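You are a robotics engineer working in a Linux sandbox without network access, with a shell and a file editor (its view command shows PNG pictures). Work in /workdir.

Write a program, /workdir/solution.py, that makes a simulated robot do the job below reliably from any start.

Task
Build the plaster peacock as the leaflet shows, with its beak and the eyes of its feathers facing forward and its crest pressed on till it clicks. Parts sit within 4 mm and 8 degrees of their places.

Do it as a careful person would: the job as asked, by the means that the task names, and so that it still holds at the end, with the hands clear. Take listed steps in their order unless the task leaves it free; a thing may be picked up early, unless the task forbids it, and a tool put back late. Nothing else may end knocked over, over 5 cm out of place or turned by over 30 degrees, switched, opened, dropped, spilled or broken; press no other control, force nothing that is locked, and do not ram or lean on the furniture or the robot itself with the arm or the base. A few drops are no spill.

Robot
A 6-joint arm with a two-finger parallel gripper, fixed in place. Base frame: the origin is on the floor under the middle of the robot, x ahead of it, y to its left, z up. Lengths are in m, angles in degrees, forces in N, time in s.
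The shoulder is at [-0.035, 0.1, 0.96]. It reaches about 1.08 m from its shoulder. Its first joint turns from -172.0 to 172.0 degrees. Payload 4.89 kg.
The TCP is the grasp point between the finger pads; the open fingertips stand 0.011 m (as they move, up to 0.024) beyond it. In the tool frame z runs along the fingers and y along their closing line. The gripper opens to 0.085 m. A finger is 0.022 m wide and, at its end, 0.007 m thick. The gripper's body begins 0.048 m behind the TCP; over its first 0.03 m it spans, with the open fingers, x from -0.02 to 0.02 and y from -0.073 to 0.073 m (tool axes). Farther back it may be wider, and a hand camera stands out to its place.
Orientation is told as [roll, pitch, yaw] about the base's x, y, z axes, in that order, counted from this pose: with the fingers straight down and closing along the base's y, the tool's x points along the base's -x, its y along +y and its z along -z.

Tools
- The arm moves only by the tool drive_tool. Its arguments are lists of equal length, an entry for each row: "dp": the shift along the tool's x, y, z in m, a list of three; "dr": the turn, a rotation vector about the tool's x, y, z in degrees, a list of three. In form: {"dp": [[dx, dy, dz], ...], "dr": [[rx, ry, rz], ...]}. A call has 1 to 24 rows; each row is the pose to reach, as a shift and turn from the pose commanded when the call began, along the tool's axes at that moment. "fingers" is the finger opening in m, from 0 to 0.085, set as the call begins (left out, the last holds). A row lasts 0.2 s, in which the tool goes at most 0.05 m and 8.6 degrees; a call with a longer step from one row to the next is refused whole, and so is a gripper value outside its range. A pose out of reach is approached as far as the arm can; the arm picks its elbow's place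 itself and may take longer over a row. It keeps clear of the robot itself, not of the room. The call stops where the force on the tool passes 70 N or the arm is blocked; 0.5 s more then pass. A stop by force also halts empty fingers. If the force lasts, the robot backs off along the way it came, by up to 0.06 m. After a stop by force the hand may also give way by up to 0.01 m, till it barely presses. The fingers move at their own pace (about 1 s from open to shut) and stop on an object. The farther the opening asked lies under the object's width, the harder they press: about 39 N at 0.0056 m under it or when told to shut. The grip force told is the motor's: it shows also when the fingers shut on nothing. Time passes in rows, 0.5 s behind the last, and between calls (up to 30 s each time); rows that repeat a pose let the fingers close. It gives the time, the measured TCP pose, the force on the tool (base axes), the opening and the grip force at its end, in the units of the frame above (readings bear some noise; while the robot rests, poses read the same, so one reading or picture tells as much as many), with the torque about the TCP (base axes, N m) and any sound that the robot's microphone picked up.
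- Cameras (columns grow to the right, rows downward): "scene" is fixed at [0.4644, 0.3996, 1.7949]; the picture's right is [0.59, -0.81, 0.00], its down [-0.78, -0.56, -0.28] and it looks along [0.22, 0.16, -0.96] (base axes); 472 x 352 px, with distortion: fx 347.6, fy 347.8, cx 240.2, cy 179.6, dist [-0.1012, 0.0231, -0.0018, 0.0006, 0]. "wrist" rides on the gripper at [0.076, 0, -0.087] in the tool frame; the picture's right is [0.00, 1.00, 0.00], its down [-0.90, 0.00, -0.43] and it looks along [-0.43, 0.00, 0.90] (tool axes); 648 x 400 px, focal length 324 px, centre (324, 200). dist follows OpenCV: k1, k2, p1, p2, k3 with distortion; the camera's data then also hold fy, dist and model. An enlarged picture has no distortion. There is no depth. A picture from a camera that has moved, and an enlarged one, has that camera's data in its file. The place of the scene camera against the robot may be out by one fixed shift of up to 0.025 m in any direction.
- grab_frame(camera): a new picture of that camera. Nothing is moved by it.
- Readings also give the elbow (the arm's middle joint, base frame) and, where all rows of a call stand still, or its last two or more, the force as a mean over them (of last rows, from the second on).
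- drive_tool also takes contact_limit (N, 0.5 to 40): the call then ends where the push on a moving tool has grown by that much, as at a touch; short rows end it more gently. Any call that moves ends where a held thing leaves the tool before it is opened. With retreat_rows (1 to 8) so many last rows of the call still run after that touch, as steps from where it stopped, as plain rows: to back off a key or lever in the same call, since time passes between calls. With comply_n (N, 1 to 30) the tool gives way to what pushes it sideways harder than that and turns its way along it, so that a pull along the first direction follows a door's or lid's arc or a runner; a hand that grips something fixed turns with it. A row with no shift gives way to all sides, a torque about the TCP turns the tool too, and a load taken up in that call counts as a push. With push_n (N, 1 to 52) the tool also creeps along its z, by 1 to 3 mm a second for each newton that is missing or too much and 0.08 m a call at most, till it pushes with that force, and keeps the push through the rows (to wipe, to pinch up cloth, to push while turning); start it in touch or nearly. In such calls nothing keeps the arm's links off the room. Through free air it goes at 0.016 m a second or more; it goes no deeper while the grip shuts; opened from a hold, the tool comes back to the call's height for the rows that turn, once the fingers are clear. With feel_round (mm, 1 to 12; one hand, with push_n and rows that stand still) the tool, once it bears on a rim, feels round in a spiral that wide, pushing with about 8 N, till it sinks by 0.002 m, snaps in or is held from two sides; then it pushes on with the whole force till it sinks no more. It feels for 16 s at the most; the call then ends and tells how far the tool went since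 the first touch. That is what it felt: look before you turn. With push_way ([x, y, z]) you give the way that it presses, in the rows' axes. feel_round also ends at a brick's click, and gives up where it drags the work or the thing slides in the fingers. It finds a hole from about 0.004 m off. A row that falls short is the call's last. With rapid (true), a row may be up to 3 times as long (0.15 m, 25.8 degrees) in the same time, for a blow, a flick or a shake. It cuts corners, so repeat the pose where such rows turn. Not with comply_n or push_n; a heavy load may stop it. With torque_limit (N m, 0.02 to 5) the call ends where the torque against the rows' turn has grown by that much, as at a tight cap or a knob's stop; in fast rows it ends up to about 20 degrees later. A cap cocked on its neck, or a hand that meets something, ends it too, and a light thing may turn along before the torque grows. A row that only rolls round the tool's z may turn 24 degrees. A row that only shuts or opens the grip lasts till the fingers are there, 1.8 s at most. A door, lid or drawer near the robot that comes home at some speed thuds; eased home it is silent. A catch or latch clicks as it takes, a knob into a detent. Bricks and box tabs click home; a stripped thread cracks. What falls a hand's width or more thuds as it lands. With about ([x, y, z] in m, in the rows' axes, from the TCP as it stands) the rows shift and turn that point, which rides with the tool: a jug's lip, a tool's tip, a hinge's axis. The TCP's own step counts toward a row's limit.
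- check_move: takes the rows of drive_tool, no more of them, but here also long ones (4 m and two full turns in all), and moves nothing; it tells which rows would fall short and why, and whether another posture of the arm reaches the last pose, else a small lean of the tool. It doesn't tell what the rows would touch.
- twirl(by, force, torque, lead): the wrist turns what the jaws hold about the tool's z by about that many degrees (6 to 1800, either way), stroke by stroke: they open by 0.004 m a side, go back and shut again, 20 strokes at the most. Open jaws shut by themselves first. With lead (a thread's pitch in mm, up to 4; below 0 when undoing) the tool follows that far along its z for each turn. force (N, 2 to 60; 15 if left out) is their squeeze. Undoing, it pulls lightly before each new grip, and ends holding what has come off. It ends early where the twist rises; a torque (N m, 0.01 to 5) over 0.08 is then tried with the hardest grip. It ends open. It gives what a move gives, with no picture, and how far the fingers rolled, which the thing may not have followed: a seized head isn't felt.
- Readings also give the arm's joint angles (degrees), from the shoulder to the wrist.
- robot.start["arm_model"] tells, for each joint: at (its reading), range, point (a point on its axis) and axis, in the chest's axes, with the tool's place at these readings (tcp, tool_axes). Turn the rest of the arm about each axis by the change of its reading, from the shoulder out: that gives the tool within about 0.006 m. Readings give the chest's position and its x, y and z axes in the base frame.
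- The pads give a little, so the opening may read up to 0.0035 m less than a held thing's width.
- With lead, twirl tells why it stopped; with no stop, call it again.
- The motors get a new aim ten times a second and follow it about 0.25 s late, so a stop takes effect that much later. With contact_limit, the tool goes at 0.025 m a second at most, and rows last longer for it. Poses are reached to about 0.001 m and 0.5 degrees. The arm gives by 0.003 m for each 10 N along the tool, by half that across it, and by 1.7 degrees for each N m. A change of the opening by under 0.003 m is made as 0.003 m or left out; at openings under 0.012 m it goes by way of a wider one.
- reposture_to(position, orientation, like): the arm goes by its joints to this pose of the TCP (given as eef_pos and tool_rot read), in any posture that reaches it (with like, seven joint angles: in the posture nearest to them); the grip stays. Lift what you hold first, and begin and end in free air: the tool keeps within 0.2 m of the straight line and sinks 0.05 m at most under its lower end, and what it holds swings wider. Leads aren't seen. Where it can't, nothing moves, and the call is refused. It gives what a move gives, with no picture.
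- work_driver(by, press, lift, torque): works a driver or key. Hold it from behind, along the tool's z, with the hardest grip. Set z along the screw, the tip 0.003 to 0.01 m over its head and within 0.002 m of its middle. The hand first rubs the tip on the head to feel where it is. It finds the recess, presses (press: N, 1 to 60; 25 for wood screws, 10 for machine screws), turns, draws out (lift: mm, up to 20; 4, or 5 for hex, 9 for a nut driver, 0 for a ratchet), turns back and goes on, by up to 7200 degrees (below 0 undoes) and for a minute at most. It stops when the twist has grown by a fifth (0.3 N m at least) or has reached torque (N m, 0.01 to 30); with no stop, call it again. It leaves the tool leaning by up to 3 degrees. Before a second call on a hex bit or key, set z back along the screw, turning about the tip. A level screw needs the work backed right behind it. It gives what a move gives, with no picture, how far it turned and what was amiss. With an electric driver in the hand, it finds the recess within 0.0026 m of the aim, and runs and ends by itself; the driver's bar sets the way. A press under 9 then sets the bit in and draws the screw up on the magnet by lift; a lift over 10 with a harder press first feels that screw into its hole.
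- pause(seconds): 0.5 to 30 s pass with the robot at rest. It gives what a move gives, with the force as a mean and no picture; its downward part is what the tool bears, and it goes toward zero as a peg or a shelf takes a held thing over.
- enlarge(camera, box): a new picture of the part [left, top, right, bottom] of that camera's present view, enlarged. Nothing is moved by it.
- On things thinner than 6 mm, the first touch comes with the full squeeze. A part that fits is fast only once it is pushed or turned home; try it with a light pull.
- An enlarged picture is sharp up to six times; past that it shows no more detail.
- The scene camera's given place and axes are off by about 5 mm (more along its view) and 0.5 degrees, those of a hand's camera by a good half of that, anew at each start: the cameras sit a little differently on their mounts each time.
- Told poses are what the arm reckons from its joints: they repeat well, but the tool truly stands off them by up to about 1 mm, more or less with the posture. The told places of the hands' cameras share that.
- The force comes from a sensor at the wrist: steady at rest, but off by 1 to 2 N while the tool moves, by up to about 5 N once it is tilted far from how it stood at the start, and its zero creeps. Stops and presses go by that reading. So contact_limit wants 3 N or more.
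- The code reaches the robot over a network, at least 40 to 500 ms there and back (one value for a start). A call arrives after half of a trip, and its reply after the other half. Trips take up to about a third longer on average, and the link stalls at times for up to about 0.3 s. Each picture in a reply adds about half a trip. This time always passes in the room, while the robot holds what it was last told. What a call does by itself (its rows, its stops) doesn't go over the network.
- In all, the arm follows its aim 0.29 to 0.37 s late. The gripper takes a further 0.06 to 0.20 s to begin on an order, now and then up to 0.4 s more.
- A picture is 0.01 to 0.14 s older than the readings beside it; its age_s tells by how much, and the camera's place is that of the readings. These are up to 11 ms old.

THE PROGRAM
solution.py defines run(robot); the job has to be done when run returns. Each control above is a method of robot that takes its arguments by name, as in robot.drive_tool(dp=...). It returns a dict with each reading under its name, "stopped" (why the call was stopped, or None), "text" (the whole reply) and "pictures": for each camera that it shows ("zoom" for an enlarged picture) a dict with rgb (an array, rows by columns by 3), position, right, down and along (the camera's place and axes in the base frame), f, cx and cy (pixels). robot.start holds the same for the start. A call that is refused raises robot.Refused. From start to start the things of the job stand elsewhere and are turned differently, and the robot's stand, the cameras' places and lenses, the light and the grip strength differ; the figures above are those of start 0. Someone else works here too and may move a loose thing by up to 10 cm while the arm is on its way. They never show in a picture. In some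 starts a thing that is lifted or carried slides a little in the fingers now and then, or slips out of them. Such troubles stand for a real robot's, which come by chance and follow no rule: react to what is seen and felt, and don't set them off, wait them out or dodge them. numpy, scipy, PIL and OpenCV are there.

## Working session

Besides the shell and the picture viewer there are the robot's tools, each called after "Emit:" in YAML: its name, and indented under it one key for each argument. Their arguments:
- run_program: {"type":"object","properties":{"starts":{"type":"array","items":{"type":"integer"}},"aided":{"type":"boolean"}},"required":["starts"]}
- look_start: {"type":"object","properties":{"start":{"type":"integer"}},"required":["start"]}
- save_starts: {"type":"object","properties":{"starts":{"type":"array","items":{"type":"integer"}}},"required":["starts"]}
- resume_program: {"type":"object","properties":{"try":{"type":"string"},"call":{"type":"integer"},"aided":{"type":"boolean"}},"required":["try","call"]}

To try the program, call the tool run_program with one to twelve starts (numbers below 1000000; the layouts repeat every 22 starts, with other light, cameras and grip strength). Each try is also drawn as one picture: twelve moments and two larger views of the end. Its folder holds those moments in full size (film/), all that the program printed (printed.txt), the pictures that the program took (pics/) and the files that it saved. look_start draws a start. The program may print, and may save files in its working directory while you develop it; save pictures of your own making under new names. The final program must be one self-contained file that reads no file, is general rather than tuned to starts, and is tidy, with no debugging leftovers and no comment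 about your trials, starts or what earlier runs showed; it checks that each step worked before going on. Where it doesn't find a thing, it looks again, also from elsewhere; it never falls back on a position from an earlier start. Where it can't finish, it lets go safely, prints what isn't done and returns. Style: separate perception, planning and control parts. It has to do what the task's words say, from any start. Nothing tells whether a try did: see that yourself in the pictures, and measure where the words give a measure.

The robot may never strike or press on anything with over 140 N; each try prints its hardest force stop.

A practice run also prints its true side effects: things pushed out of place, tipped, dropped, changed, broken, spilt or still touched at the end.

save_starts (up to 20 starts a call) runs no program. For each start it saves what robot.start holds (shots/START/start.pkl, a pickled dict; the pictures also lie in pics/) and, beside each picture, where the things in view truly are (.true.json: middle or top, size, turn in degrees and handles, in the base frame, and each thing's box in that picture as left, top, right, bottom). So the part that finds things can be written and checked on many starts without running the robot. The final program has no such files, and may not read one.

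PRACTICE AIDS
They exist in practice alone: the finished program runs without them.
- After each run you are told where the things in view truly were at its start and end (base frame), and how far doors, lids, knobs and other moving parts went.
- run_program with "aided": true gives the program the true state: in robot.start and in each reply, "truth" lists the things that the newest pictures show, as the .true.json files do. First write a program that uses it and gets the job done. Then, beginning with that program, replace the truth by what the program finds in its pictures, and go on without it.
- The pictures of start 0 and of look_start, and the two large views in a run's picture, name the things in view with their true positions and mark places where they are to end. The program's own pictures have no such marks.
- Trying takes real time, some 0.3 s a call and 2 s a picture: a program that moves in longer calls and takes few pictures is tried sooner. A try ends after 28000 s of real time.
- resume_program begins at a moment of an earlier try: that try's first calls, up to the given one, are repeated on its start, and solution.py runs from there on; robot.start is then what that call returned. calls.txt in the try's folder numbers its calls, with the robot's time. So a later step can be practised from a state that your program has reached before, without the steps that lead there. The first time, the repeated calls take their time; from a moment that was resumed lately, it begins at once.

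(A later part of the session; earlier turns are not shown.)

```bash
cd /workdir && cat src/c3_find.py
```

```text
# ============================================================================
# Perception: finding things in pictures
# ============================================================================

Blob = namedtuple("Blob", "pixel area")


def silhouettes(picture, things, paints=None):
    """Where the things should show, with a narrow border; with `paints` only these pieces and the printed leaflet."""
    mask = np.zeros(picture.size[::-1], np.uint8)
    for thing in picture.with_hand(things):
        border = min(int(6 * MM * picture.pixels_per_metre(thing.middle)) + 2, 24)
        for piece in thing.kind.pieces:
            points = moved(thing.pose, piece.points)
            ahead = moved(inverse(picture.camera), points)[:, 2].mean() > 0.01
            if ahead and (paints is None or piece.paint in paints or thing.kind is LEAFLET):
                outline = cv2.convexHull(picture.project(points).astype(np.int32))
                cv2.fillConvexPoly(mask, outline, 1)
                cv2.polylines(mask, [outline], True, 1, border)
    return mask > 0


def white_balance(picture):
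    """The gains for red, green and blue that make the dark fingers in a wide picture grey."""
    colours = picture.rgb[silhouettes(picture, [])] + 1e-3
    colours = colours[colours.max(1) <= np.median(colours.max(1))]
    return np.clip(np.median(colours[:, 1:2] / colours, axis=0) * (1, 1, 0.98), 0.75, 1.33)


def strange_blobs(picture, paint, things):
    """Patches of a paint that none of the things accounts for, the largest first."""
    mask = (picture.mask(paint) & ~silhouettes(picture, things, HUES)).astype(np.uint8)
    mask = cv2.morphologyEx(mask, cv2.MORPH_OPEN, np.ones((2, 2), np.uint8), anchor=(0, 0))
    _, _, stats, centres = cv2.connectedComponentsWithStats(mask)
    blobs = [Blob(centre + 1.5, area) for centre, area in zip(centres[1:], stats[1:, cv2.CC_STAT_AREA]) if area > 11]
    return sorted(blobs, key=lambda blob: -blob.area)


def sightings(picture, kind, world):
    """Points over the table where a patch of paint could be a thing of this kind, the likeliest first."""
    found = []
    for blob in strange_blobs(picture, kind.paint, world.things):
        point = picture.on_level(blob.pixel, world.level + kind.painted_centre[2] / 2)
        share = blob.area / picture.pixels_per_metre(point) ** 2 / kind.painted_area
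        if 0.2 < share < 4 and world.table.look_up(world.table.outline, point) and picture.shows(blob.pixel, 8):
            found.append((abs(math.log(share)), point))
    return [point for _, point in sorted(found, key=lambda pair: pair[0])]


class Patch:
    """A coarse grid of pixels round a point, for comparing guesses at a thing with what the picture shows."""

    def __init__(self, picture, kind, point, others):
        self.picture, self.kind = picture, kind
        middle, half = picture.project(point), 1.25 * kind.radius * picture.pixels_per_metre(point)
        grid = np.linspace(-half, half, 44)
        pixels = middle + np.stack(np.meshgrid(grid, grid), -1).reshape(-1, 2)
        pixels = pixels[picture.shows(pixels)]
        self.pixels, self.depths = pixels, picture.first_hits(pixels, picture.with_hand(others))[0]
        hsv = cv2.cvtColor(picture.colours(pixels[None]), cv2.COLOR_RGB2HSV)[0]
        self.seen = {piece.paint: shows_paint(piece.paint, hsv) for piece in kind.pieces}
        cells, free = tuple(pixels.astype(int).T[::-1]), ~silhouettes(picture, others, HUES)
        painted = np.any([picture.mask(paint) for paint in self.seen if paint in HUES], axis=0)
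        painted = cv2.morphologyEx(painted.astype(np.uint8), cv2.MORPH_CLOSE, np.ones((5, 5), np.uint8))
        labels = cv2.connectedComponents(painted * free)[1][cells] * picture.mask(kind.paint)[cells]
        votes = np.bincount(labels, (labels > 0) / (np.sum((pixels - middle) ** 2, axis=1) / half ** 2 + 0.03), 2)
        self.free, self.own = free[cells], labels == max(votes.argmax(), 1)

    def paints(self, pose):
        depths, _, paints = self.picture.first_hits(self.pixels, [Thing(self.kind, pose)])
        return np.where(depths < self.depths, paints, "")

    def centres(self, pose):
        """The middles of the paint as the thing at this pose would show it and as the picture has it, or None."""
        drawn = (self.paints(pose) == self.kind.paint) & self.free
        return [self.pixels[mask].mean(0) for mask in (drawn, self.own)] if drawn.any() and self.own.any() else None

    def centred(self, pose):
        """The pose shifted on its level till its paint lies where the picture has it."""
        centres = self.centres(pose)
        if not centres:
            return pose
        here, there = self.picture.on_level(np.array(centres), moved(pose, self.kind.painted_centre)[2])
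        return rigid(position=there - here) @ pose

    def counts(self, pose):
        """In how many pixels the thing at this pose shows as the picture has it, and of how many."""
        paints = self.paints(pose)
        plain = (paints != "") & (paints != self.kind.paint) & ~self.seen[self.kind.paint]
        exact = np.any([(paints == paint) & seen for paint, seen in self.seen.items()], axis=0)
        return exact.sum() + 0.6 * (plain & ~exact).sum(), ((paints != "") | self.own).sum()


Guess = namedtuple("Guess", "agreement match thing method")


class Search:
    """Tries guesses at a thing that shows round a point in one or more pictures."""

    def __init__(self, kind, pictures, point, others):
        self.kind, self.pictures, self.others, self.tried = kind, pictures, others, []
        self.patches = [Patch(picture, kind, point, others) for picture in pictures]

    def agreement(self, pose):
        good, count = np.sum([patch.counts(pose) for patch in self.patches], axis=0)
        return good / max(count, 1)

    def centred(self, pose):
        """The pose shifted in space till its paint lies where all pictures have it."""
        middle, sights = moved(pose, self.kind.painted_centre), []
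        for patch in self.patches:
            if centres := patch.centres(pose):
                sights.append((patch.picture, patch.picture.project(middle) + centres[1] - centres[0]))
        return rigid(position=meeting_point(sights, middle) - middle) @ pose

    def likeliest(self, poses, count):
        """The poses that agree best, each unlike the others."""
        chosen = []
        for pose in sorted(poses, key=self.agreement, reverse=True):
            if len(chosen) < count and all(gap(pose, other)[1] > 40 for other in chosen):
                chosen.append(pose)
        return chosen

    def climb(self, pose):
        """Turns a pose by ever smaller steps toward the best agreement."""
        middle = rigid(position=self.kind.painted_centre)
        for angle, axis in itertools.product((14, 9, 5), "xyz"):
            turned = [self.centred(pose @ middle @ turn(axis, side * angle) @ inverse(middle)) for side in (-1, 1)]
            pose = max([pose] + turned, key=self.agreement)
        return pose

    def refine(self, pose, method, doubt=0.0):
        thing = Thing(self.kind, pose)
        match = method(thing, self.pictures, self.others)
        self.tried.append(Guess(self.agreement(thing.pose) - doubt, match, thing, method))

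    def best(self):
        most = max(20, *(guess.match.expected for guess in self.tried))
        return max(self.tried, key=lambda guess: guess.agreement + guess.match.evidence / most / 3)

    def verdict(self):
        """The best guess and its score from 0 to 1; a feather that is only seen edge-on may face either way."""
        agreement, match, thing, _ = self.best()
        facing = max(abs(unit(picture.camera[:3, 3] - thing.middle) @ thing.pose[:3, 1]) for picture in self.pictures)
        return thing, 0.0 if self.kind.name == "feather" and facing < 0.2 else (agreement + match.share) / 2


def meeting_point(sights, guess):
    """Where the rays of pixels, each given with its picture, come nearest to each other; the guess fills gaps."""
    weights, total = 0.002 * np.eye(3), 0.002 * guess
    for picture, pixel in sights:
        ray = picture.rays(pixel)
        across = np.eye(3) - np.outer(ray, ray)
        weights, total = weights + across, total + across @ picture.camera[:3, 3]
    return np.linalg.solve(weights, total)


def on_table(thing, pictures, others, reaches=(6 * MM, 3 * MM, 1.5 * MM, 1 * MM), spread=8 * MM):
    """Fits a thing that rests on something level."""
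    upright = thing.kind.turned and abs(thing.pose[2, 2]) > 0.9
    spreads = (spread, spread, 0.4 * MM, 0.3, 0.3, 0.01 if upright else min(8, 70 * spread / thing.kind.radius))
    return fit(thing, pictures, others, spreads, reaches, rigid(position=thing.middle))


def in_block(feather, pictures, others):
    """Fits a feather in a drying block, whose sockets are wide enough for it to lean."""
    spread = (0.7 * MM, 0.7 * MM, 0.4 * MM, 3, 3, 3)
    return fit(feather, pictures, others, spread, pivot=feather.pose @ shift(z=BLOCK_DEPTH / 2))


def in_space(thing, pictures, others):
    """Fits a thing that may lie in any way."""
    spread = (5 * MM, 5 * MM, 5 * MM, 10, 10, 0.01 if thing.kind.turned else 15)
    return fit(thing, pictures, others, spread, np.array([6, 3, 1.5, 1]) * MM, thing.pose @ shift(*thing.kind.centre))


def resting_poses(patch, point, level):
    """Guesses at a thing that rests at a level and shows round a point."""
    kind, picture = patch.kind, patch.picture
    for rest in kind.rests:
        for yaw in range(0, 15 if kind.turned and abs(rest[2, 2]) > 0.9 else 360, 15):
            pose = standing(0, 0, level, yaw) @ rest
            centre = moved(pose, kind.painted_centre)
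            yield patch.centred(rigid(position=picture.on_level(picture.project(point), centre[2]) - centre) @ pose)


def leaning_poses(patch, point, others):
    """Guesses at a feather that leans in one of the blocks and shows round a point."""
    kind, picture, waist = patch.kind, patch.picture, shift(z=BLOCK_DEPTH / 2)
    for seat in block_seats(others if kind.name == "feather" else []):
        middle = moved(seat.pose, kind.painted_centre)
        if math.dist(*picture.project([middle, point])) < 35 * MM * picture.pixels_per_metre(middle):
            for across, along in itertools.product((-8, 0, 8), repeat=2):
                if across or along:
                    yield seat.pose @ waist @ turn("x", across) @ turn("y", along) @ inverse(waist)


def recognise(kind, picture, point, level, others):
    """The thing of this kind that shows round a point, resting at a level or in a block, and its score."""
    search = Search(kind, [picture], point, others)
    for pose in search.likeliest(resting_poses(search.patches[0], point, level), 5):
        search.refine(pose, on_table)
    for pose in search.likeliest(leaning_poses(search.patches[0], point, others), 2):
        search.refine(pose, in_block, 0.03)
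    _, _, thing, method = search.best()
    reverse = kind.laid(thing.pose @ turn("z", 180), moved(thing.pose, kind.points)[:, 2].min())
    search.refine(reverse, method, 0.03 * (method is in_block))
    return search.verdict()


def recognise_fallen(kind, pictures, point, others):
    """The thing of this kind that shows near a point in several pictures, however it lies, and its score."""
    for _ in range(3):
        patches = [Patch(picture, kind, point, others) for picture in pictures]
        point = meeting_point([(patch.picture, patch.pixels[patch.own].mean(0))
                               for patch in patches if patch.own.any()], point)
    search, middle = Search(kind, pictures, point, others), rigid(position=kind.painted_centre)
    turns = [(turn("z", yaw) @ rest)[:3, :3] for rest in kind.rests for yaw in range(0, 360, 20)]
    turns += list(Rotation.random(100 if kind.turned else 500, random_state=0).as_matrix())
    for pose in search.likeliest([search.centred(rigid(axes, point) @ inverse(middle)) for axes in turns], 6):
        search.refine(search.climb(pose), in_space)
    best = search.best().thing.pose
    for axis in "xyz":
        search.refine(search.centred(best @ middle @ turn(axis, 180) @ inverse(middle)), in_space)
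    return search.verdict()


def find_plinth(pictures):
    """The plinth, from pictures taken at several places; None if it is in fewer than two of them."""
    marks = [(blob, picture) for picture in pictures for blob in strange_blobs(picture, PLINTH.paint, [])[:3]]
    pairs = sorted(itertools.combinations(marks, 2), key=lambda pair: -min(blob.area for blob, _ in pair))
    for (blob, picture), (other_blob, other) in pairs:
        if other is picture:
            continue
        rays = np.c_[picture.rays(blob.pixel), -other.rays(other_blob.pixel)]
        base = other.camera[:3, 3] - picture.camera[:3, 3]
        depths = np.linalg.lstsq(rays, base, rcond=None)[0]
        share = blob.area * (depths[0] / picture.f) ** 2 / PLINTH.painted_area
        if np.linalg.norm(rays @ depths - base) > 20 * MM or depths.min() < 0.1 or not 0.25 < share < 3:
            continue
        point = picture.camera[:3, 3] + rays[:, 0] * depths[0]
        plinth, _ = recognise(PLINTH, picture, point, point[2] - PLINTH.painted_centre[2], [])
        spread = (20 * MM, 20 * MM, 20 * MM, 0.01, 0.01, 8)
        fit(plinth, pictures, [], spread, np.array([16, 12, 8, 5, 3]) * MM)
        if Search(PLINTH, [picture], point, []).agreement(plinth.pose) > 0.6:
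            return plinth
    return None


def map_table(world, pictures):
    """Learns the table's colour round the plinth and marks where its top is; returns each picture's bare pixels."""
    table = world.table
    places = np.dstack([table.places(), np.full(table.usable.shape, world.level)])
    around = abs(np.linalg.norm(places - world.one_of(PLINTH).pose[:3, 3], axis=-1) - 0.17) < 0.04
    seen, bare, masks = np.zeros_like(around), np.zeros_like(around), []
    for picture in pictures:
        pixels = picture.project(places)
        cells = tuple(np.clip(pixels, 0, picture.size - 1).astype(int).transpose(2, 0, 1)[::-1])
        visible = picture.shows(pixels) & ~silhouettes(picture, world.things)[cells]
        hsv = cv2.cvtColor(picture.rgb, cv2.COLOR_RGB2HSV)
        samples = hsv[cells][visible & around]
        if len(samples) > 200:
            hue, saturation, _ = np.median(samples[samples[:, 1] >= np.median(samples[:, 1])], axis=0)
        masks.append((abs(hsv[..., 0] - hue) < 16) & (hsv[..., 1] > 0.62 * saturation))
        seen, bare = seen | visible, bare | (visible & masks[-1][cells])
    speck = np.ones((4, 4), np.uint8)
    _, labels = cv2.connectedComponents(cv2.morphologyEx(bare.astype(np.uint8), cv2.MORPH_OPEN, speck))
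    top = np.isin(labels, labels[around & (labels > 0)])
    outline = np.zeros(top.shape, np.uint8)
    cv2.fillConvexPoly(outline, cv2.convexHull(np.argwhere(top)[:, ::-1].astype(np.int32)), 1)
    table.outline = outline > 0
    table.usable = table.outline & (cv2.morphologyEx((seen & ~bare).astype(np.uint8), cv2.MORPH_OPEN, speck) == 0)
    return masks


def find_leaflet(world, pictures, bare_masks):
    """The leaflet, by the edges of its board against the bare table; None if there are none such."""
    table, corners = world.table, LEAFLET.pieces[0].points
    width, up = corners[:, 0].max(), unit(corners[corners[:, 2].argmax()] * (0, 1, 1))
    rim = [((x, 0, 0), up) for x in np.linspace(-0.95, 0.95, 20) * width]
    rim += [(up * along + (side * width, 0, 0), (-side, 0, 0))
            for along in np.linspace(0.02, 0.16, 8) for side in (-1, 1)]
    points, inward = (np.array(column, float) for column in zip(*rim))
    probes = np.stack([points + 13 * MM * inward, points - 13 * MM * inward])
    edge = cv2.morphologyEx(table.usable.astype(np.uint8), cv2.MORPH_GRADIENT, np.ones((3, 3), np.uint8)) > 0
    edge[1::2] = edge[:, 1::2] = False
    feet = np.c_[table.places()[edge], np.full(edge.sum(), world.level)]
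    open_masks = [~silhouettes(picture, world.things) for picture in pictures]
    best, best_pose = 0.0, None
    for yaw in range(0, 360, 3):
        places = feet[table.look_up(table.outline, feet + moved(turn("z", yaw), (0, 0.06, 0)))]
        scores = np.zeros(len(places))
        for picture, bare, clear in zip(pictures, bare_masks, open_masks):
            pixels = picture.project(places[:, None, None] + moved(turn("z", yaw), probes))
            columns, rows = np.moveaxis(np.clip(pixels, 0, picture.size - 1).astype(int), -1, 0)
            valid, is_bare = (picture.shows(pixels) & clear[rows, columns]).all(1), bare[rows, columns]
            scores += (valid & ~is_bare[:, 0] & is_bare[:, 1]).mean(1) - (valid & is_bare[:, 0]).mean(1)
        if scores.max(initial=0) > best:
            best, best_pose = scores.max(), standing(*places[scores.argmax()], yaw)
    if best < 0.6:
        return None
    leaflet = Thing(LEAFLET, best_pose)
    on_table(leaflet, pictures, world.things, np.array([16, 10, 6]) * MM)
    return leaflet


def seat_in_blocks(world, pictures, held=None):
    """Seats the standing feathers in their drying blocks, which are looked for under them where need be."""
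    for feather in [thing for thing in world.without(held) if thing.kind.name == "feather" and thing.pose[2, 2] > 0.9]:
        if world.built_in(feather):
            continue
        if not block_seat(world, feather):
            tried = []
            for socket, yaw in itertools.product(BLOCK_SOCKETS, (0, 90)):
                block = Thing(BLOCK, feather.pose @ turn("z", yaw) @ inverse(socket))
                share = on_table(block, pictures, world.things, np.array([14, 8, 4, 3]) * MM).share
                holds = np.linalg.norm((block.pose @ socket - feather.pose)[:3, 3]) < 10 * MM
                tried.append((share * holds, block))
            share, block = max(tried, key=lambda pair: pair[0])
            if share > 0.55:
                overlapped = [old for old in world.all_of(BLOCK) if gap(old.pose, block.pose)[0] < 0.12]
                world.things = world.without(*overlapped) + [block]
        feather.seat = block_seat(world, feather)
        if feather.seat and lean(feather.pose[:3, 2]) < 1.5:
            feather.pose = feather.seat.pose


def block_seat(world, feather):
    near = [seat for seat in block_seats(world.things) if gap(seat.pose, feather.pose)[0] < 10 * MM]
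    return min(near, key=lambda seat: gap(seat.pose, feather.pose)[1], default=None)


def fit_seated(thing, pictures, others, guesses):
    """Fits a thing in its seat, which it may not have reached the bottom of; the likeliest guess comes first."""
    tilt, results = 0.6 if thing.kind is BODY else 2, []
    spread = (0.7 * MM, 0.7 * MM, 2 * MM, tilt, tilt, 0.01 if thing.kind.turned else 2)
    reaches = np.array([4, 2, 1, 0.6] if thing.kind.name == "feather" else [2, 1.2, 0.6]) * MM
    for guess in guesses:
        thing.pose = guess
        match = fit(thing, pictures, others, spread, reaches, thing.pose @ shift(z=thing.seat.depth * 0.7))
        results.append((match, thing.pose))
        if match.share > 0.85:
            break
    match, thing.pose = max(results, key=lambda result: result[0].evidence)
    return match


def paint_past_peg(feather, picture, others):
    """How much of a short stretch beyond a feather's peg still shows its paint, as where the peg is really longer."""
    outline = picture.project(moved(feather.pose, feather.kind.points))
    end, middle = picture.project([feather.pose[:3, 3], feather.middle])
    onward, scale = unit(end - middle), picture.pixels_per_metre(feather.pose[:3, 3])
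    pixels = end + np.outer(((outline - end) @ onward).max() + np.linspace(2, 6, 9) * MM * scale, onward)
    strange = picture.first_hits(pixels, picture.with_hand(others))[2] != feather.kind.paint
    hsv = cv2.cvtColor(picture.colours(pixels[None]), cv2.COLOR_RGB2HSV)[0]
    return (shows_paint(feather.kind.paint, hsv) & strange & picture.shows(pixels)).mean()


def fit_held(thing, pivot, picture, others, known=False, firm=False):
    """Fits a thing between the pads, where it may have slid or swung.

    `known` says that it has been measured there before, and `firm` that its depth is known by touch.
    """
    start, results = thing.pose, []
    spread = np.array([2 * MM, 0.5 * MM, (0.2 if firm else 1.5) * MM, 1, 3, 0.01 if thing.kind.turned else 1])
    guesses = [(0.1 * bool(slide or swing) + slide / 150 + abs(swing) / 100, slide, swing, 1)
               for slide in ((0,) if firm else (0, 6, 12, 18)) for swing in (0, -5, 5, -10, 10, -17, 17, -25, 25)]
    for doubt, slide, swing, freedom in sorted(guesses + [(-0.06, 0, 0, 0.25)] * known):
        thing.pose = pivot @ turn("y", swing) @ shift(z=slide * MM) @ inverse(pivot) @ start
        match = fit(thing, [picture], others, spread * freedom, np.array([6, 3, 1.5, 0.8, 0.6]) * MM, pivot)
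        tip = thing.kind.name == "feather" and (match.at_foot >= 2) - 1.6 * paint_past_peg(thing, picture, others)
        results.append((match.share * (1 + 0.55 * tip) - doubt, match, thing.pose))
        if freedom == 1 and match.share + 0.2 * tip > 0.9:
            break
    _, match, thing.pose = max(results, key=lambda result: result[0])
    return match
```

```bash
cd /workdir && cat src/g_scout.py src/f_rig.py src/e_control.py
```

```text
# ============================================================================
# The job: looking for things
# ============================================================================

SURE, FAIR, SEEN = 0.72, 0.62, 0.45


class Scout:
    """Takes the hand's camera round and keeps the world up to date."""

    def __init__(self, rig):
        self.rig, self.world, self.azimuth = rig, rig.world, 0.0

    def first_look(self, scene):
        """Finds the plinth, the table and the leaflet, beginning in the direction that the scene camera watches."""
        world = self.world
        world.level = SHOULDER[2] - 0.22
        middle = Picture(scene, told_camera(scene)).on_level(np.array(scene["rgb"].shape[1::-1]) / 2, world.level)
        plinth, pictures = self.search_plinth(heading(middle - SHOULDER))
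        world.things, world.level = [plinth], plinth.pose[2, 3]
        self.azimuth = heading(plinth.middle - SHOULDER)
        leaflet = find_leaflet(world, pictures, map_table(world, pictures))
        if not leaflet:
            pictures += self.overview(self.azimuth + 8)
            leaflet = find_leaflet(world, pictures, map_table(world, pictures))
        world.things += [leaflet] if leaflet else []
        pictures = self.fan_pictures(5, 0.05)
        self.rig.arm.correction = calibrate(plinth, pictures, world.things)
        world.level = plinth.pose[2, 3]
        if len(pictures) < 3 or any(Match(*Edges(plinth, picture, world.things, MM).counts(plinth.pose)).share < SEEN
                                    for picture in pictures):
            world.things = []
            raise Trouble("the pictures of the plinth do not agree")

    def overview(self, azimuth):
        pictures = [self.rig.look() for _ in self.rig.views(overviews(azimuth, self.world.level))]
        if not pictures:
            self.rig.rise()
        return pictures

    def search_plinth(self, azimuth):
        for offset in (0, 10, 45, -45, 90, -90):
            pictures = self.overview(azimuth + offset)
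            plinth = find_plinth(pictures)
            if plinth:
                return plinth, pictures
        raise Trouble("the plinth is not to be seen")

    def fan_pictures(self, count, size):
        fan = moved(self.world.one_of(PLINTH).pose, PLINTH.painted_centre)
        return self.rig.looks(calibration_views(fan), fan + box_corners([-size] * 3, [size] * 3), count)

    def refit(self, thing, pictures, reaches, spread):
        """Corrects the pose of something loose, if the pictures show it near there."""
        trial = Thing(thing.kind, thing.pose)
        if self.world.stands(thing):
            trial.pose = standing(*thing.pose[:2, 3], self.world.level + thing.kind.foot, heading(thing.pose[:, 0]))
        match = on_table(trial, pictures, self.world.without(thing), np.array(reaches) * MM, spread * MM)
        if match.share > SEEN:
            self.world.put(thing, trial.pose)
        return match

    def locate_plinth(self):
        plinth = self.world.one_of(PLINTH)

        def share():
            pictures = self.fan_pictures(2, 0.08)
            return self.refit(plinth, pictures, (20, 12, 8, 5, 3, 1.5, 1), 15).share if pictures else 0.0

        if share() < 0.55:
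            found = self.search_plinth(self.azimuth)[0]
            self.world.put(plinth, standing(*found.pose[:2, 3], self.world.level, heading(found.pose[:, 0])))
            if share() < SEEN:
                raise Trouble("the plinth's place is unclear")

    def missing(self):
        """The kinds of which parts are still to be found, the easiest to tell first."""
        kinds = (PINK, PURPLE, YELLOW, GREEN, BODY, NECK, CREST)
        return [kind for kind in kinds if len(self.world.all_of(kind)) < PARTS[kind]]

    def survey(self):
        """Finds all loose parts anew, and the drying blocks under the feathers."""
        world, rig, pictures, puzzles, visited = self.world, self.rig, [], [], []
        poses = [*overviews(self.azimuth, world.level)][::-1] + [*close_views(self.azimuth, world.level)]
        for _ in rig.views(poses):
            pictures.append(rig.look())
            if len(pictures) == 1:
                world.things = [thing for thing in world.things if thing.kind not in PARTS or thing is rig.held
                                or world.built_in(thing)]
            for kind in self.missing():
                for point in sightings(pictures[-1], kind, world)[:4]:
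                    thing = kind in self.missing() and self.examine(kind, point)
                    world.things += [thing] if thing else []
                    puzzles += [] if thing else [(kind, point, pictures[-1])]
            while len(pictures) >= 3 and puzzles:
                kind, point, picture = puzzles.pop(0)
                unsolved = any(math.dist(point, other) < 0.01 for other in sightings(picture, kind, world))
                visits = sum(other is kind and math.dist(point, there) < 0.06 for other, there in visited)
                if kind in self.missing() and unsolved and visits < 2:
                    visited.append((kind, point))
                    world.things += filter(None, [self.go_round(kind, point, len(visited))])
            if len(pictures) >= 3 and not self.missing():
                break
        for block in world.all_of(BLOCK):
            if self.refit(block, pictures[:3], (8, 4, 3), 8).share < 0.55:
                world.things.remove(block)
        seat_in_blocks(world, pictures, rig.held)
        map_table(world, pictures)

    def examine(self, kind, point):
        """The thing of this kind that a closer picture shows round a point, resting by itself; or None."""
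        world = self.world
        closer = self.rig.look(point + box_corners([-kind.radius] * 3, [kind.radius] * 3))
        thing, score = recognise(kind, closer, point, world.level, world.things)
        bearers = world.all_of(PLINTH) + ([] if block_seat(world, thing) else world.all_of(BLOCK))
        return thing if score > SURE and Room(bearers, world.level).round_thing(kind, thing.pose) > 4 * MM else None

    def go_round(self, kind, point, turn_number):
        """The thing of this kind that pictures from several sides show near a point, however it lies; or None."""
        window = point + box_corners([-kind.radius - 0.02] * 3, [kind.radius + 0.03] * 3)
        pictures = self.rig.looks(side_views(point, 25 * (turn_number % 2)), window, 3)
        if len(pictures) < 2:
            return None
        thing, score = recognise_fallen(kind, pictures, point, self.world.things)
        return thing if score > FAIR else None

    def glance(self, picture):
        """Looks for small parts that have been moved near the hand; tells whether there are any."""
        world, changed = self.world, False
        for thing in world.without(self.rig.held):
            if thing.kind in (BODY, NECK, CREST) and not thing.seat:
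                for point in sightings(picture, thing.kind, world)[:2]:
                    found = (np.linalg.norm((point - self.rig.arm.pose[:3, 3])[:2]) < 0.2
                             and self.examine(thing.kind, point))
                    if found and np.linalg.norm(found.middle - thing.middle) > 4 * MM:
                        print(f"The {thing} has been moved.")
                        thing.pose, changed = found.pose, True
                        break
        return changed

    def confirm(self, thing, picture):
        """Corrects the pose of a thing from a near picture, which has to show it about there."""
        if thing.seat:
            trial, others = copy.copy(thing), self.world.without(thing)
            if thing.seat.host.kind is BLOCK:
                match = in_block(trial, [picture], others)
            else:
                match = fit_seated(trial, [picture], others, [thing.pose, thing.home()])
            self.world.put(thing, trial.pose if match.share > SEEN else thing.pose)
        elif thing.kind in PARTS:
            point, match = thing.middle, self.refit(thing, [picture], (6, 3, 1.5, 1, 0.6), 5)
            if match.share < SURE:
                found, score = recognise(thing.kind, picture, point, self.world.level, self.world.without(thing))
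                if score > SURE and not block_seat(self.world, found):
                    return self.world.put(thing, found.pose)
        else:
            match = self.refit(thing, [picture], (4, 2, 1, 0.6), 1)
        if match.share < SEEN and match.expected > 30:
            raise Trouble(f"the {thing} is not where it was")

    def gauge(self, picture, known=True, firm=False):
        """Finds how the held thing sits between the pads."""
        rig = self.rig
        match = fit_held(rig.held, rig.arm.pose @ rig.grip.touch, picture, self.world.things, known, firm)
        if match.share < 0.33:
            rig.track()
            raise Trouble(f"the {rig.held} is hard to make out in the fingers")
        rig.adopt(rig.held.pose)

    def review(self, feather):
        """Finds how a feather has come to lean in a block."""
        world = self.world
        for _ in self.rig.views(face_views(feather, feather.middle)):
            picture = self.rig.look(feather.window(25 * MM))
            found, score = recognise(feather.kind, picture, feather.middle, world.level, world.without(feather))
            if score > SURE and gap(found.pose, feather.pose)[1] < 25:
                feather.pose = found.pose
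                return
        raise Trouble(f"the {feather} is not to be seen in the block")

    def inspect(self, parts):
        """Looks built-in parts over. Those that are gone are forgotten; those that sit badly count as not done."""
        plinth = self.world.one_of(PLINTH)
        window = np.vstack([thing.window() for thing in parts] + [moved(plinth.pose, PLINTH.pieces[0].points)])
        pictures = self.rig.looks(face_views(plinth, moved(plinth.pose, (0, 0.02, 0.11))), window, 2)
        if not pictures or self.refit(plinth, pictures, (4, 2, 1, 1), 3).share < SEEN:
            raise Trouble("the plinth is not where it was")
        for thing in parts:
            if thing in self.world.things:
                self.judge(thing, pictures)

    def judge(self, thing, pictures):
        world, seat, tried = self.world, thing.seat, []
        yaws = {"feather": (0, 180), "body": (0, 180), "neck": (0, 90, 180, 270), "crest": (0,)}[thing.kind.name]
        for yaw in yaws:
            thing.seat = Seat(seat.host, seat.place @ turn("z", yaw), seat.depth) if yaw else seat
            guesses = [thing.home() @ shift(z=height) for height in np.linspace(0, seat.depth, 5)]
            match = fit_seated(thing, pictures, world.things, guesses)
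            tried.append((match.evidence - 15 * bool(yaw), match, thing.seat, thing.pose))
        _, match, thing.seat, thing.pose = max(tried, key=lambda result: result[0])
        off = inverse(thing.home()) @ thing.pose
        allowed = 5.5 * MM if thing.kind is CREST and not self.rig.arm.clicked else 3.5 * MM
        if match.share < SEEN:
            print(f"The {thing} is no longer in its seat.")
            world.things = world.without(thing, *world.riders(thing))
        elif thing.seat is not seat or np.linalg.norm(off[:3, 3]) > allowed or lean(off[:3, 2]) > 7:
            print(f"The {thing} does not sit right.")
            thing.seat = Seat(seat.host, thing.seat.place.copy(), seat.depth)


class Rig:
    """The arm among the things, and the thing that it holds."""

    def __init__(self, robot):
        self.arm, self.world = Arm(robot), World()
        self.held = self.grip = None

    def track(self):
        """Moves the held thing along with the tool; it is given up for lost when the pads press on nothing."""
        if self.held and (self.arm.squeeze < HOLDING or self.arm.width < 3 * MM):
            lost, self.held = self.held, None
            self.world.things.remove(lost)
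            raise Trouble(f"the {lost} has slipped out of the fingers")
        if self.held:
            self.held.pose = self.arm.pose @ inverse(self.grip.tool)

    def adopt(self, pose):
        """Takes note that the held thing has come to this pose between the pads."""
        self.held.pose, self.grip = pose, self.grip.with_tool(inverse(pose) @ self.arm.pose)

    def go(self, tool, opening=None):
        """Travels to a pose on a free path; empty fingers take a new opening before that, if there is room for it."""
        arm, load = self.arm, self.held and (self.held.kind, inverse(self.grip.tool))
        room = Room(self.world.without(self.held), self.world.level)
        at_once = opening and room.round_hand(arm.pose, opening) > 4 * MM
        path = Path(room, arm.pose, tool, max(opening if at_once else 0, arm.width), load)
        if load:
            path.keep_low(self.world.table)
        if at_once:
            arm.open_to(opening)
        try:
            arm.sweep(path.postures[1:])
        finally:
            self.track()
        if opening:
            arm.open_to(opening)

    def rise(self):
        """Feels its way up out of a place from which no free path leads."""
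        posture = raised(self.arm.pose, 2 * HOVER)
        if posture is not None:
            self.nose(tool_at(posture), 4 * MM, 4)

    def nose(self, tool, stride, limit):
        """Goes straight to a pose; tells whether it touched something with `limit` newtons on the way."""
        touched = self.arm.line(tool, stride, contact_limit=limit)
        self.track()
        return bool(touched)

    def look(self, points=None):
        picture = self.arm.picture(points)
        if self.held:
            picture.load = {self.held: copy.copy(self.held)}
        return picture

    def looks(self, poses, points, count):
        """Pictures of the points from the first few poses that it can get to; the camera looks past a held thing."""
        nod = CAMERA @ turn("x", -15 if self.held else 0) @ inverse(CAMERA)
        return [self.look(points) for _ in itertools.islice(self.views(pose @ nod for pose in poses), count)]

    def views(self, poses):
        """Goes to each of the poses that it can get to."""
        for pose in poses:
            try:
                self.go(pose, None if self.held else WIDEST)
            except NoWay:
                continue
            yield pose


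# ============================================================================
# Control: the arm, the fingers and the hand's camera
# ============================================================================

SQUEEZE = 3.3 * MM
HOLDING, FIRM = 4.0, 12.0


class Arm:
    """Moves the tool. Rows are counted from the measured pose, so each call also takes up what the last one lacked."""

    def __init__(self, robot):
        self.robot, self.correction, self.gains, self.clicked = robot, np.eye(4), None, False
        self.note(robot.start)
        self.mount = inverse(self.pose) @ told_camera(robot.start["pictures"]["wrist"])

    def note(self, reply):
        axes = Rotation.from_euler("xyz", reply["tool_rot"], degrees=True).as_matrix() * (-1, 1, -1)
        self.pose, self.width = rigid(axes, reply["eef_pos"]), reply["gripper_width"]
        self.squeeze, self.force = reply["finger_force"], np.array(reply.get("mean force", reply["force"]))
        self.clicked |= bool(re.search("heard:.*(snap|click)", reply["text"]))
        return reply["stopped"]

    def follow(self, poses, **options):
        """Runs through the poses, a row for each; returns why it was stopped, or None."""
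        for first in range(0, len(poses), 22):
            steps = np.array([untwist(inverse(self.pose) @ pose) for pose in poses[first:first + 22]])
            try:
                reply = self.robot.drive_tool(dp=steps[:, :3].tolist(), dr=steps[:, 3:].tolist(), **options)
            except self.robot.Refused as refusal:
                raise Trouble(f"a move was refused: {refusal}") from refusal
            if stopped := self.note(reply):
                return stopped
        return None

    def line(self, goal, stride=15 * MM, **options):
        far, angle = gap(self.pose, goal)
        count = int(max(far / stride, angle / 4)) + 1
        return self.follow([between(self.pose, goal, row / count) for row in range(1, count + 1)] + [goal], **options)

    def sweep(self, postures):
        """Goes by the joints through the postures, halting at each."""
        for posture in postures:
            start = posture_at(self.pose)
            if abs(posture - start).max() < 0.5:
                continue
            rows = joint_rows(start, posture, 36 * MM)
            rows = [(start + rows[0]) / 2, *rows[:-1], posture - (rows[0] - start) / 3, posture, posture]
            stopped = self.follow([tool_at(joints) for joints in rows])
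            if not stopped and gap(self.pose, tool_at(posture))[0] > 4 * MM:
                stopped = self.line(tool_at(posture))
            if stopped:
                raise Trouble(f"the arm was held up: {stopped}")
            if gap(self.pose, tool_at(posture))[0] > 10 * MM:
                raise NoWay("the arm fell short of a pose")

    def fingers(self, opening):
        self.note(self.robot.drive_tool(dp=[[0, 0, 0]] * 2, dr=[[0, 0, 0]] * 2, fingers=opening))

    def open_to(self, opening):
        if abs(opening - self.width) > 3 * MM:
            self.fingers(opening)

    def pinch(self, width):
        """Grips gently enough for plaster; the fingers are told to shut only where they are too weak for that."""
        for opening in (width - SQUEEZE, width - 2 * SQUEEZE):
            self.fingers(opening)
            if self.squeeze > FIRM:
                return
        if self.width > opening + SQUEEZE:
            self.fingers(width + 3 * SQUEEZE)
            self.fingers(0.0)

    def picture(self, points=None, box=(0, 0, 648, 400)):
        """A picture of the hand's camera, enlarged to the points if some are given."""
        if points is not None:
            local = moved(inverse(self.pose @ self.mount @ self.correction), points)
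            flat = np.clip((324, 200) + 324 * local[:, :2] / np.maximum(local[:, 2:], 0.02), 0, (648, 400))
            half = np.clip(((np.ptp(flat, axis=0) + 12) / (648, 400)).max(), 1 / 6, 1) * np.array([324, 200])
            middle = np.clip((flat.min(0) + flat.max(0)) / 2, half, (648, 400) - half)
            box = (*(middle - half), *(middle + half))
        data = self.robot.enlarge(camera="wrist", box=[int(round(edge)) for edge in box])["pictures"]["zoom"]
        hand = Thing(hand_kind(round(self.width, 3)), self.pose)
        picture = Picture(data, self.pose @ self.mount, self.correction, hand)
        if self.gains is None:
            self.gains = white_balance(picture)
        picture.balance(self.gains)
        return picture
```

```bash
cd /workdir && cat src/b_kit.py src/c2_world.py
```

```text
# ============================================================================
# The kit and the hand: shapes in millimetres, the front toward -y and z up
# ============================================================================

# Where the pads can close on a thing: the middle, the closing line, the spots (tool x
# and z) where the middle may lie on the pads, and how much worse it is than the best way.
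Pinch = namedtuple("Pinch", "middle line spots cost")


class Kind:
    """The shape of a thing, the paint that it is known by, and the ways to pinch it.

    `foot` is its height over the table when it stands, `sides` point down when it lies, `pegged` says
    that it ends in a peg, and `turned` that it is the same all round.
    """

    def __init__(self, name, paint, pieces, pinches=(), sides=(), spacing=3 * MM, foot=0.0, pegged=False, turned=False):
        self.name, self.paint, self.pieces, self.pinches = name, paint, pieces, pinches
        self.spacing, self.foot, self.pegged, self.turned = spacing, foot, pegged, turned
        self.points = np.vstack([piece.points for piece in pieces])
        self.corners = box_corners(self.points.min(0), self.points.max(0))
        self.centre = self.corners.mean(0)
        self.radius = np.linalg.norm(self.points - self.centre, axis=1).max()
        self.rests = [shift(z=foot)] + [self.laid(onto(unit(np.array(side)), -UP) @ shift(*-self.centre), 0.0)
                                        for side in sides]

    def skin(self):
        surfaces = [piece.surface(self.spacing) for piece in self.pieces]
        return thinned(np.vstack([self.points] + surfaces), self.spacing)

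    def painted_centre(self):
        return np.vstack([piece.surface(self.spacing) for piece in self.pieces if piece.paint == self.paint]).mean(0)

    def painted_area(self):
        """The area that its paint covers in a picture, as a mean over all sides."""
        return ConvexHull(np.vstack([piece.points for piece in self.pieces if piece.paint == self.paint])).area / 4

    def laid(self, pose, level):
        """The pose raised or lowered till the thing touches a table."""
        return shift(z=level - moved(pose, self.points)[:, 2].min()) @ pose

    def spun(self, pose):
        """The poses that look the same as this one."""
        return [pose @ turn("z", angle) for angle in range(0, 360, 15)] if self.turned else [pose]


class Thing:
    """Something on the table or in the hand; `seat` tells where it is plugged in, if it is."""

    def __init__(self, kind, pose):
        self.kind, self.pose, self.seat = kind, pose, None

    @property
    def middle(self):
        return moved(self.pose, self.kind.centre)

    def home(self):
        """The pose at the bottom of its seat."""
        return min(self.kind.spun(self.seat.pose), key=lambda pose: gap(pose, self.pose)[1])

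    def window(self, margin=10 * MM):
        """The corners of a box round it."""
        return moved(self.pose, box_corners(self.kind.corners[0] - margin, self.kind.corners[-1] + margin))

    def __str__(self):
        return f"{self.kind.paint} feather" if self.kind.name == "feather" else self.kind.name


FAN = shift(0, 42 * MM, 34 * MM)
FAN_RADIUS, SOCKET_STEP = 62, 20
SOCKET_DEPTH, BLOCK_DEPTH = 24 * MM, 20 * MM
BLOCK_SOCKETS = [shift(x * MM, 0, 10 * MM) for x in (-90, -30, 30, 90)]


def make_plinth():
    def arc(radius, low, high, count):
        angles = np.radians(np.linspace(low, high, count))
        return np.c_[radius * np.cos(angles), 34 + radius * np.sin(angles)]

    foot = np.r_[arc(FAN_RADIUS, 0, 22.5, 7), [(FAN_RADIUS, 23)]]
    pieces = [Piece("teal", np.r_[slab(arc(FAN_RADIUS, 22.5, 157.5, 37), 32, 52),
                                  slab(arc(FAN_RADIUS - 1, 22.5, 157.5, 37), 31, 53)]),
              Piece("teal", slab(np.r_[foot, foot * (-1, 1)], 31, 53), traced=False),
              Piece("white", np.vstack([ring(rx, ry, z, count=48, power=3) for rx, ry, z in
                                        ((105, 78, 0), (105.2, 78.2, 13), (100.2, 73, 23))]), slack=1.7 * MM),
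              Piece("white", box_corners((-5, -23, 23), (5, -1, 33)), traced=False)]
    mouth = slab([(-4.3, FAN_RADIUS - 0.11), (0, FAN_RADIUS + 0.05), (4.3, FAN_RADIUS - 0.11)], -4.3, 4.3)
    for k in range(-3, 4):
        pieces.append(Piece("dark", moved(shift(0, 42, 34) @ turn("y", k * SOCKET_STEP), mouth)))
    for x, z in arc(54, 10, 170, 17):
        pieces.append(Piece("stud", slab(ring(2.75, 2.75, 0, z, 12) + (x, 0, 0), 30.6, 30.7)))
    pinches = [Pinch((0, 42, 80), (0, 1, 0), [(0, 0)], 0), Pinch((0, -12, 29), (1, 0, 0), [(0, 21), (6, 21.5)], 1),
               Pinch((0, -12, 31), (1, 0, 0), [(3, 21.5), (-3, 21.5)], 2)]
    return Kind("plinth", "teal", pieces, pinches, spacing=5 * MM)


def make_feather(paint):
    half = [(4.5, 30), (17.5, 74), (19.1, 82), (20.4, 90), (20.15, 98), (17.7, 108), (11.7, 116), (3.6, 120)]
    rim = [(side * x, z) for x, z in half for side in (-1, 1)]
    face = [(side * (x - 0.8), z - 0.8 * (z > 100)) for x, z in half for side in (-1, 1)]
    pieces = [Piece(paint, np.r_[slab(rim, -3.2, 3.2), slab(face, -4, 4)]),
              Piece(paint, box_corners((-4, -4, 0), (4, 4, 30)))]
    for shade, rx, rz, z, y in (("white", 14.5, 18, 94.7, -4.4), ("teal", 11.4, 14.4, 93.6, -4.5),
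                                ("dark", 6.3, 7.7, 92.6, -4.65)):
        pieces.append(Piece(shade, slab(ring(rx, rz, 0, z), y - 0.02, y)))
    pinches = [Pinch((0, 0, 94), (0, 1, 0), [(0, 0), (0, 12)], 0),
               Pinch((0, 0, 93), (1, 0, 0), [(0, 20), (9.3, 20.3), (-9.3, 20.3)], 2)]
    pinches += [Pinch((0, 0, 17), line, [(0, 22)], 4) for line in ((1, 0, 0), (0, 1, 0))]
    sides = [(0, 1, 0), (0, -1, -0.008), (1, 0, -0.184), (-1, 0, -0.184)]
    return Kind("feather", paint, pieces, pinches, sides, foot=10 * MM, pegged=True)


def make_body():
    pieces = [Piece("blue", ovoid((24.7, 36.7, 27.35), (0, 0, 20.2), 0, 43)),
              Piece("dark", box_corners((-5.37, -16.37, 43), (5.37, -5.63, 43.03))),
              Piece("dark", box_corners((-5.4, -11.4, -0.03), (5.4, 11.4, 0)))]
    for side, (x, y, z, ry, rz) in itertools.product((-1, 1), (
            (19.5, -0.4, 32.4, 19.3, 5.75), (21.8, 3.4, 26.3, 18.4, 5.5), (22.1, 7.8, 19.9, 16.4, 5))):
        pieces.append(Piece("green", ovoid((3.4, ry, rz), (side * x, y, z), 0, 43, 16), traced=False))
    pinches = [Pinch((0, 0, 22), (turn("z", yaw) @ turn("y", roll))[:3, 0], [(0, 10)], np.hypot(yaw, roll) / 15)
               for yaw in (0, -15, 15) for roll in (0, -15, 15)]
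    pinches.append(Pinch((0, 0, 21), (0, 1, 0), [(0, 6)], 3))
    return Kind("body", "blue", pieces, pinches, [(0, 0.001, 1), (1, 0, 0.44), (-1, 0, 0.44)])


def make_neck():
    rings = [ring(r, r, z, y, 16) for z, r, y in ((17.6, 9.25, 0), (26, 10.6, -0.2), (36, 9.55, -3.1),
                                                  (46, 8.05, -3), (56, 7.1, -0.45), (68, 6.75, 2.3))]
    pieces = [Piece("blue", np.r_[lower, upper]) for lower, upper in zip(rings, rings[1:])]
    pieces += [Piece("blue", ovoid((8.85, 11.35, 9.5), (0, -0.95, 74.2), 0, 81.2, 24)),
               Piece("white", box_corners((-4.9, -4.9, 0), (4.9, 4.9, 17.6))),
               Piece("white", np.vstack([ring(r, r, z, count=12) for r, z in ((3, 81.2), (3, 87.5), (2, 88.5))])),
               Piece("yellow", np.r_[slab(ring(3.75, 3.75, 0, 73.3, 12), -11, -11),
                                     slab(ring(0.5, 0.5, 0, 70.8, 6), -22.5, -22.5)])]
    pinches = [Pinch((0, -1, 74), (1, 0, 0), [(0, 4), (0, 14)], 0)]
    pinches += [Pinch((0, -2.5, z), turn("z", roll)[:3, 0], [(0, 15.5), (5, 17.5), (-5, 17.5)], 1)
                for z in (31, 40) for roll in (0, 34, 79, 101, 146)]
    sides = [(side * x, y, z) for x, y, z in ((0.98, -0.195, 0.027), (0.556, 0.831, 0.008)) for side in (1, -1)]
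    return Kind("neck", "blue", pieces, pinches, sides, pegged=True)


def make_crest():
    pieces = [Piece("gold", np.r_[ring(6.9, 6.9, 0), ring(6.9, 6.9, 7.7)]),
              Piece("gold", np.r_[ring(6.9, 6.9, 7.7), ring(8.95, 8.95, 16), ring(7.1, 7.1, 19)], slack=0.4 * MM),
              Piece("dark", np.r_[ring(3.2, 3.2, -0.03, count=12), ring(3.2, 3.2, 0, count=12)])]
    pinches = [Pinch((0, 0, 14), (1, 0, 0), [(0, 13), (0, 17), (7, 20), (-7, 20)], 0),
               Pinch((0, 0, 16), (1, 0, 0), [(3.5, 20.5), (-3.5, 20.5)], 1.5),
               Pinch((0, 0, 3), (1, 0, 0), [(0, 20)], 3)]
    return Kind("crest", "gold", pieces, pinches, [(0, 1, -0.127), (0, 0.001, 1)], turned=True)


def make_block():
    pieces = [Piece("wood", box_corners((-120, -35, 29.9), (120, 35, 30)), slack=MM),
              Piece("side", box_corners((-120, -35, 0), (120, 35, 29.9)), traced=False)]
    for x in (socket[0, 3] / MM for socket in BLOCK_SOCKETS):
        pieces.append(Piece("dark", box_corners((x - 5, -5, 30), (x + 5, 5, 30.03))))
    return Kind("block", "wood", pieces, spacing=6 * MM)


def make_leaflet():
    board = [(x, y + thickness, z) for x in (-210, 210) for y, z in ((0, 0), (135, 265)) for thickness in (0, 3)]
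    stand = box_corners((-210, 3, 0), (210, 193, 3))
    pieces = [Piece("white", board, slack=2 * MM), Piece("white", stand, traced=False)]
    return Kind("leaflet", "white", pieces, spacing=10 * MM)


PLINTH, BODY, NECK, CREST = make_plinth(), make_body(), make_neck(), make_crest()
BLOCK, LEAFLET = make_block(), make_leaflet()
GREEN, YELLOW, PINK, PURPLE = (make_feather(paint) for paint in ("green", "yellow", "pink", "purple"))


def fan_socket(number):
    return FAN @ turn("y", number * SOCKET_STEP) @ shift(z=FAN_RADIUS * MM - SOCKET_DEPTH)


# A step of the leaflet: what goes on what, where, and how far it slides in.
Step = namedtuple("Step", "kind host places depth")
STEPS = [Step(GREEN, PLINTH, [fan_socket(-3), fan_socket(3)], SOCKET_DEPTH),
         Step(YELLOW, PLINTH, [fan_socket(-2), fan_socket(2)], SOCKET_DEPTH),
         Step(PINK, PLINTH, [fan_socket(-1), fan_socket(1)], SOCKET_DEPTH),
         Step(PURPLE, PLINTH, [fan_socket(0)], SOCKET_DEPTH),
         Step(BODY, PLINTH, [shift(0, -12 * MM, 23 * MM)], 10 * MM),
         Step(NECK, BODY, [shift(0, -11 * MM, 25.4 * MM)], 17.6 * MM),
         Step(CREST, NECK, [shift(z=81.2 * MM)], 7.3 * MM)]
PARTS = {step.kind: len(step.places) for step in STEPS}


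class Seat:
    """A place on a host where a part is plugged in along its own z."""

    def __init__(self, host, place, depth):
        self.host, self.place, self.depth = host, place, depth

    @property
    def pose(self):
        return self.host.pose @ self.place


def block_seats(things):
    return [Seat(block, socket @ turn("z", yaw), BLOCK_DEPTH) for block in things if block.kind is BLOCK
            for socket in BLOCK_SOCKETS for yaw in (0, 90, 180, 270)]


WIDEST = 85 * MM
CAMERA = rigid((turn("y", -25.52) @ turn("z", 90))[:3, :3], (76 * MM, 0, -87 * MM))


def fingertip(opening):
    """How far the fingertips stand beyond the TCP."""
    return 24 * MM - 0.93 * (57 * MM - math.sqrt((57 * MM) ** 2 - (opening / 2 - 5 * MM) ** 2))


@functools.lru_cache(maxsize=None)
def hand_boxes(opening):
    """The low and high corners of boxes round the hand in the tool frame, the two pads first."""
    half, tip = opening / 2 / MM, fingertip(opening) / MM
    fingers = [((-11, half, tip - 38), (11, half + 8, tip)),
               ((-14, half + 4, tip - 46), (14, half + 16, tip - 22)),
               ((-20, half + 2, tip - 72), (20, min(half + 35, 75), tip - 42))]
    boxes = [box for (x0, y0, z0), (x1, y1, z1) in fingers
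             for box in (((x0, y0, z0), (x1, y1, z1)), ((x0, -y1, z0), (x1, -y0, z1)))]
    boxes += [((-20, -73, -82), (20, 73, -47)), ((-38, -46, -142), (38, 46, -64)), ((-65, -25, -136), (-37, 25, -84)),
              ((57, -23, -111), (106, 23, -64)), ((30, -23, -126), (70, 23, -90)), ((-47, -47, -200), (47, 47, -142))]
    return np.array(boxes).transpose(1, 0, 2) * MM


@functools.lru_cache(maxsize=None)
def hand_kind(opening):
    """The parts of the hand that its camera can see."""
    low, high = hand_boxes(opening)[:, :8] / MM
    return Kind("hand", "hand", [Piece("hand", box_corners(a, b)) for a, b in zip(low, high)])


# ============================================================================
# Perception: what is known of the table and the things on it
# ============================================================================

class Table:
    """Maps of the table's top: its outline, and where it is bare or bears known things."""

    CELL, REACH = 4 * MM, 1.4

    def __init__(self):
        self.outline = self.usable = np.zeros((int(2 * self.REACH / self.CELL),) * 2, bool)

    @property
    def inside(self):
        """For each cell the distance to the table's edge."""
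        return cv2.distanceTransform(self.outline.astype(np.uint8), cv2.DIST_L2, 3) * self.CELL

    def places(self):
        along = (np.arange(len(self.usable)) + 0.5) * self.CELL - self.REACH
        return np.stack(np.meshgrid(along, along, indexing="ij"), -1)

    def cells(self, points):
        index = np.clip(((points[..., :2] + self.REACH) / self.CELL).astype(int), 0, len(self.usable) - 1)
        return index[..., 0], index[..., 1]

    def look_up(self, layer, points):
        return layer[self.cells(points)]

    def room(self, things):
        """For each cell the distance to the table's edge or to the nearest of the things."""
        free = self.usable.astype(np.uint8)
        for thing in things:
            outline = np.column_stack(self.cells(moved(thing.pose, thing.kind.points))[::-1]).astype(np.int32)
            cv2.fillConvexPoly(free, cv2.convexHull(outline), 0)
        return cv2.distanceTransform(free, cv2.DIST_L2, cv2.DIST_MASK_PRECISE) * self.CELL


class World:
    """The things that have been found, the table, and the height of its top."""

    def __init__(self):
        self.things, self.table, self.level = [], Table(), None

    def all_of(self, kind):
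        return [thing for thing in self.things if thing.kind is kind]

    def one_of(self, kind):
        return next(iter(self.all_of(kind)), None)

    def without(self, *left_out):
        return [thing for thing in self.things if thing not in left_out]

    def riders(self, host):
        """The things that are plugged into a host, and those on them."""
        direct = [thing for thing in self.things if thing.seat and thing.seat.host is host]
        return direct + [rider for thing in direct for rider in self.riders(thing)]

    def put(self, thing, pose):
        """Gives a thing a new pose, and takes what is plugged into it along."""
        for rider in self.riders(thing):
            rider.pose = pose @ inverse(thing.pose) @ rider.pose
        thing.pose = pose

    def stands(self, thing):
        """Whether a thing is upright on the table."""
        return lean(thing.pose[:3, 2]) < 5 and abs(thing.pose[2, 3] - self.level - thing.kind.foot) < 6 * MM

    def built_in(self, thing):
        return bool(thing.seat) and (thing.seat.host.kind is PLINTH or self.built_in(thing.seat.host))

    def vacant(self, pose, mover=None):
        return not any(thing.seat and np.linalg.norm(thing.pose[:3, 3] - pose[:3, 3]) < 8 * MM
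                       for thing in self.without(mover))

    def open_places(self, step):
        return [place for place in step.places
                if not any(thing.seat and thing.seat.place is place for thing in self.things)]

    def open_steps(self):
        return [step for step in STEPS if self.open_places(step)]

    def spares(self, step):
        """The parts for a step that are not in their places; only those on the plinth, if there are such."""
        spares = [thing for thing in self.all_of(step.kind)
                  if not (thing.seat and any(thing.seat.place is place for place in step.places))]
        return [thing for thing in spares if self.built_in(thing)] or spares
```

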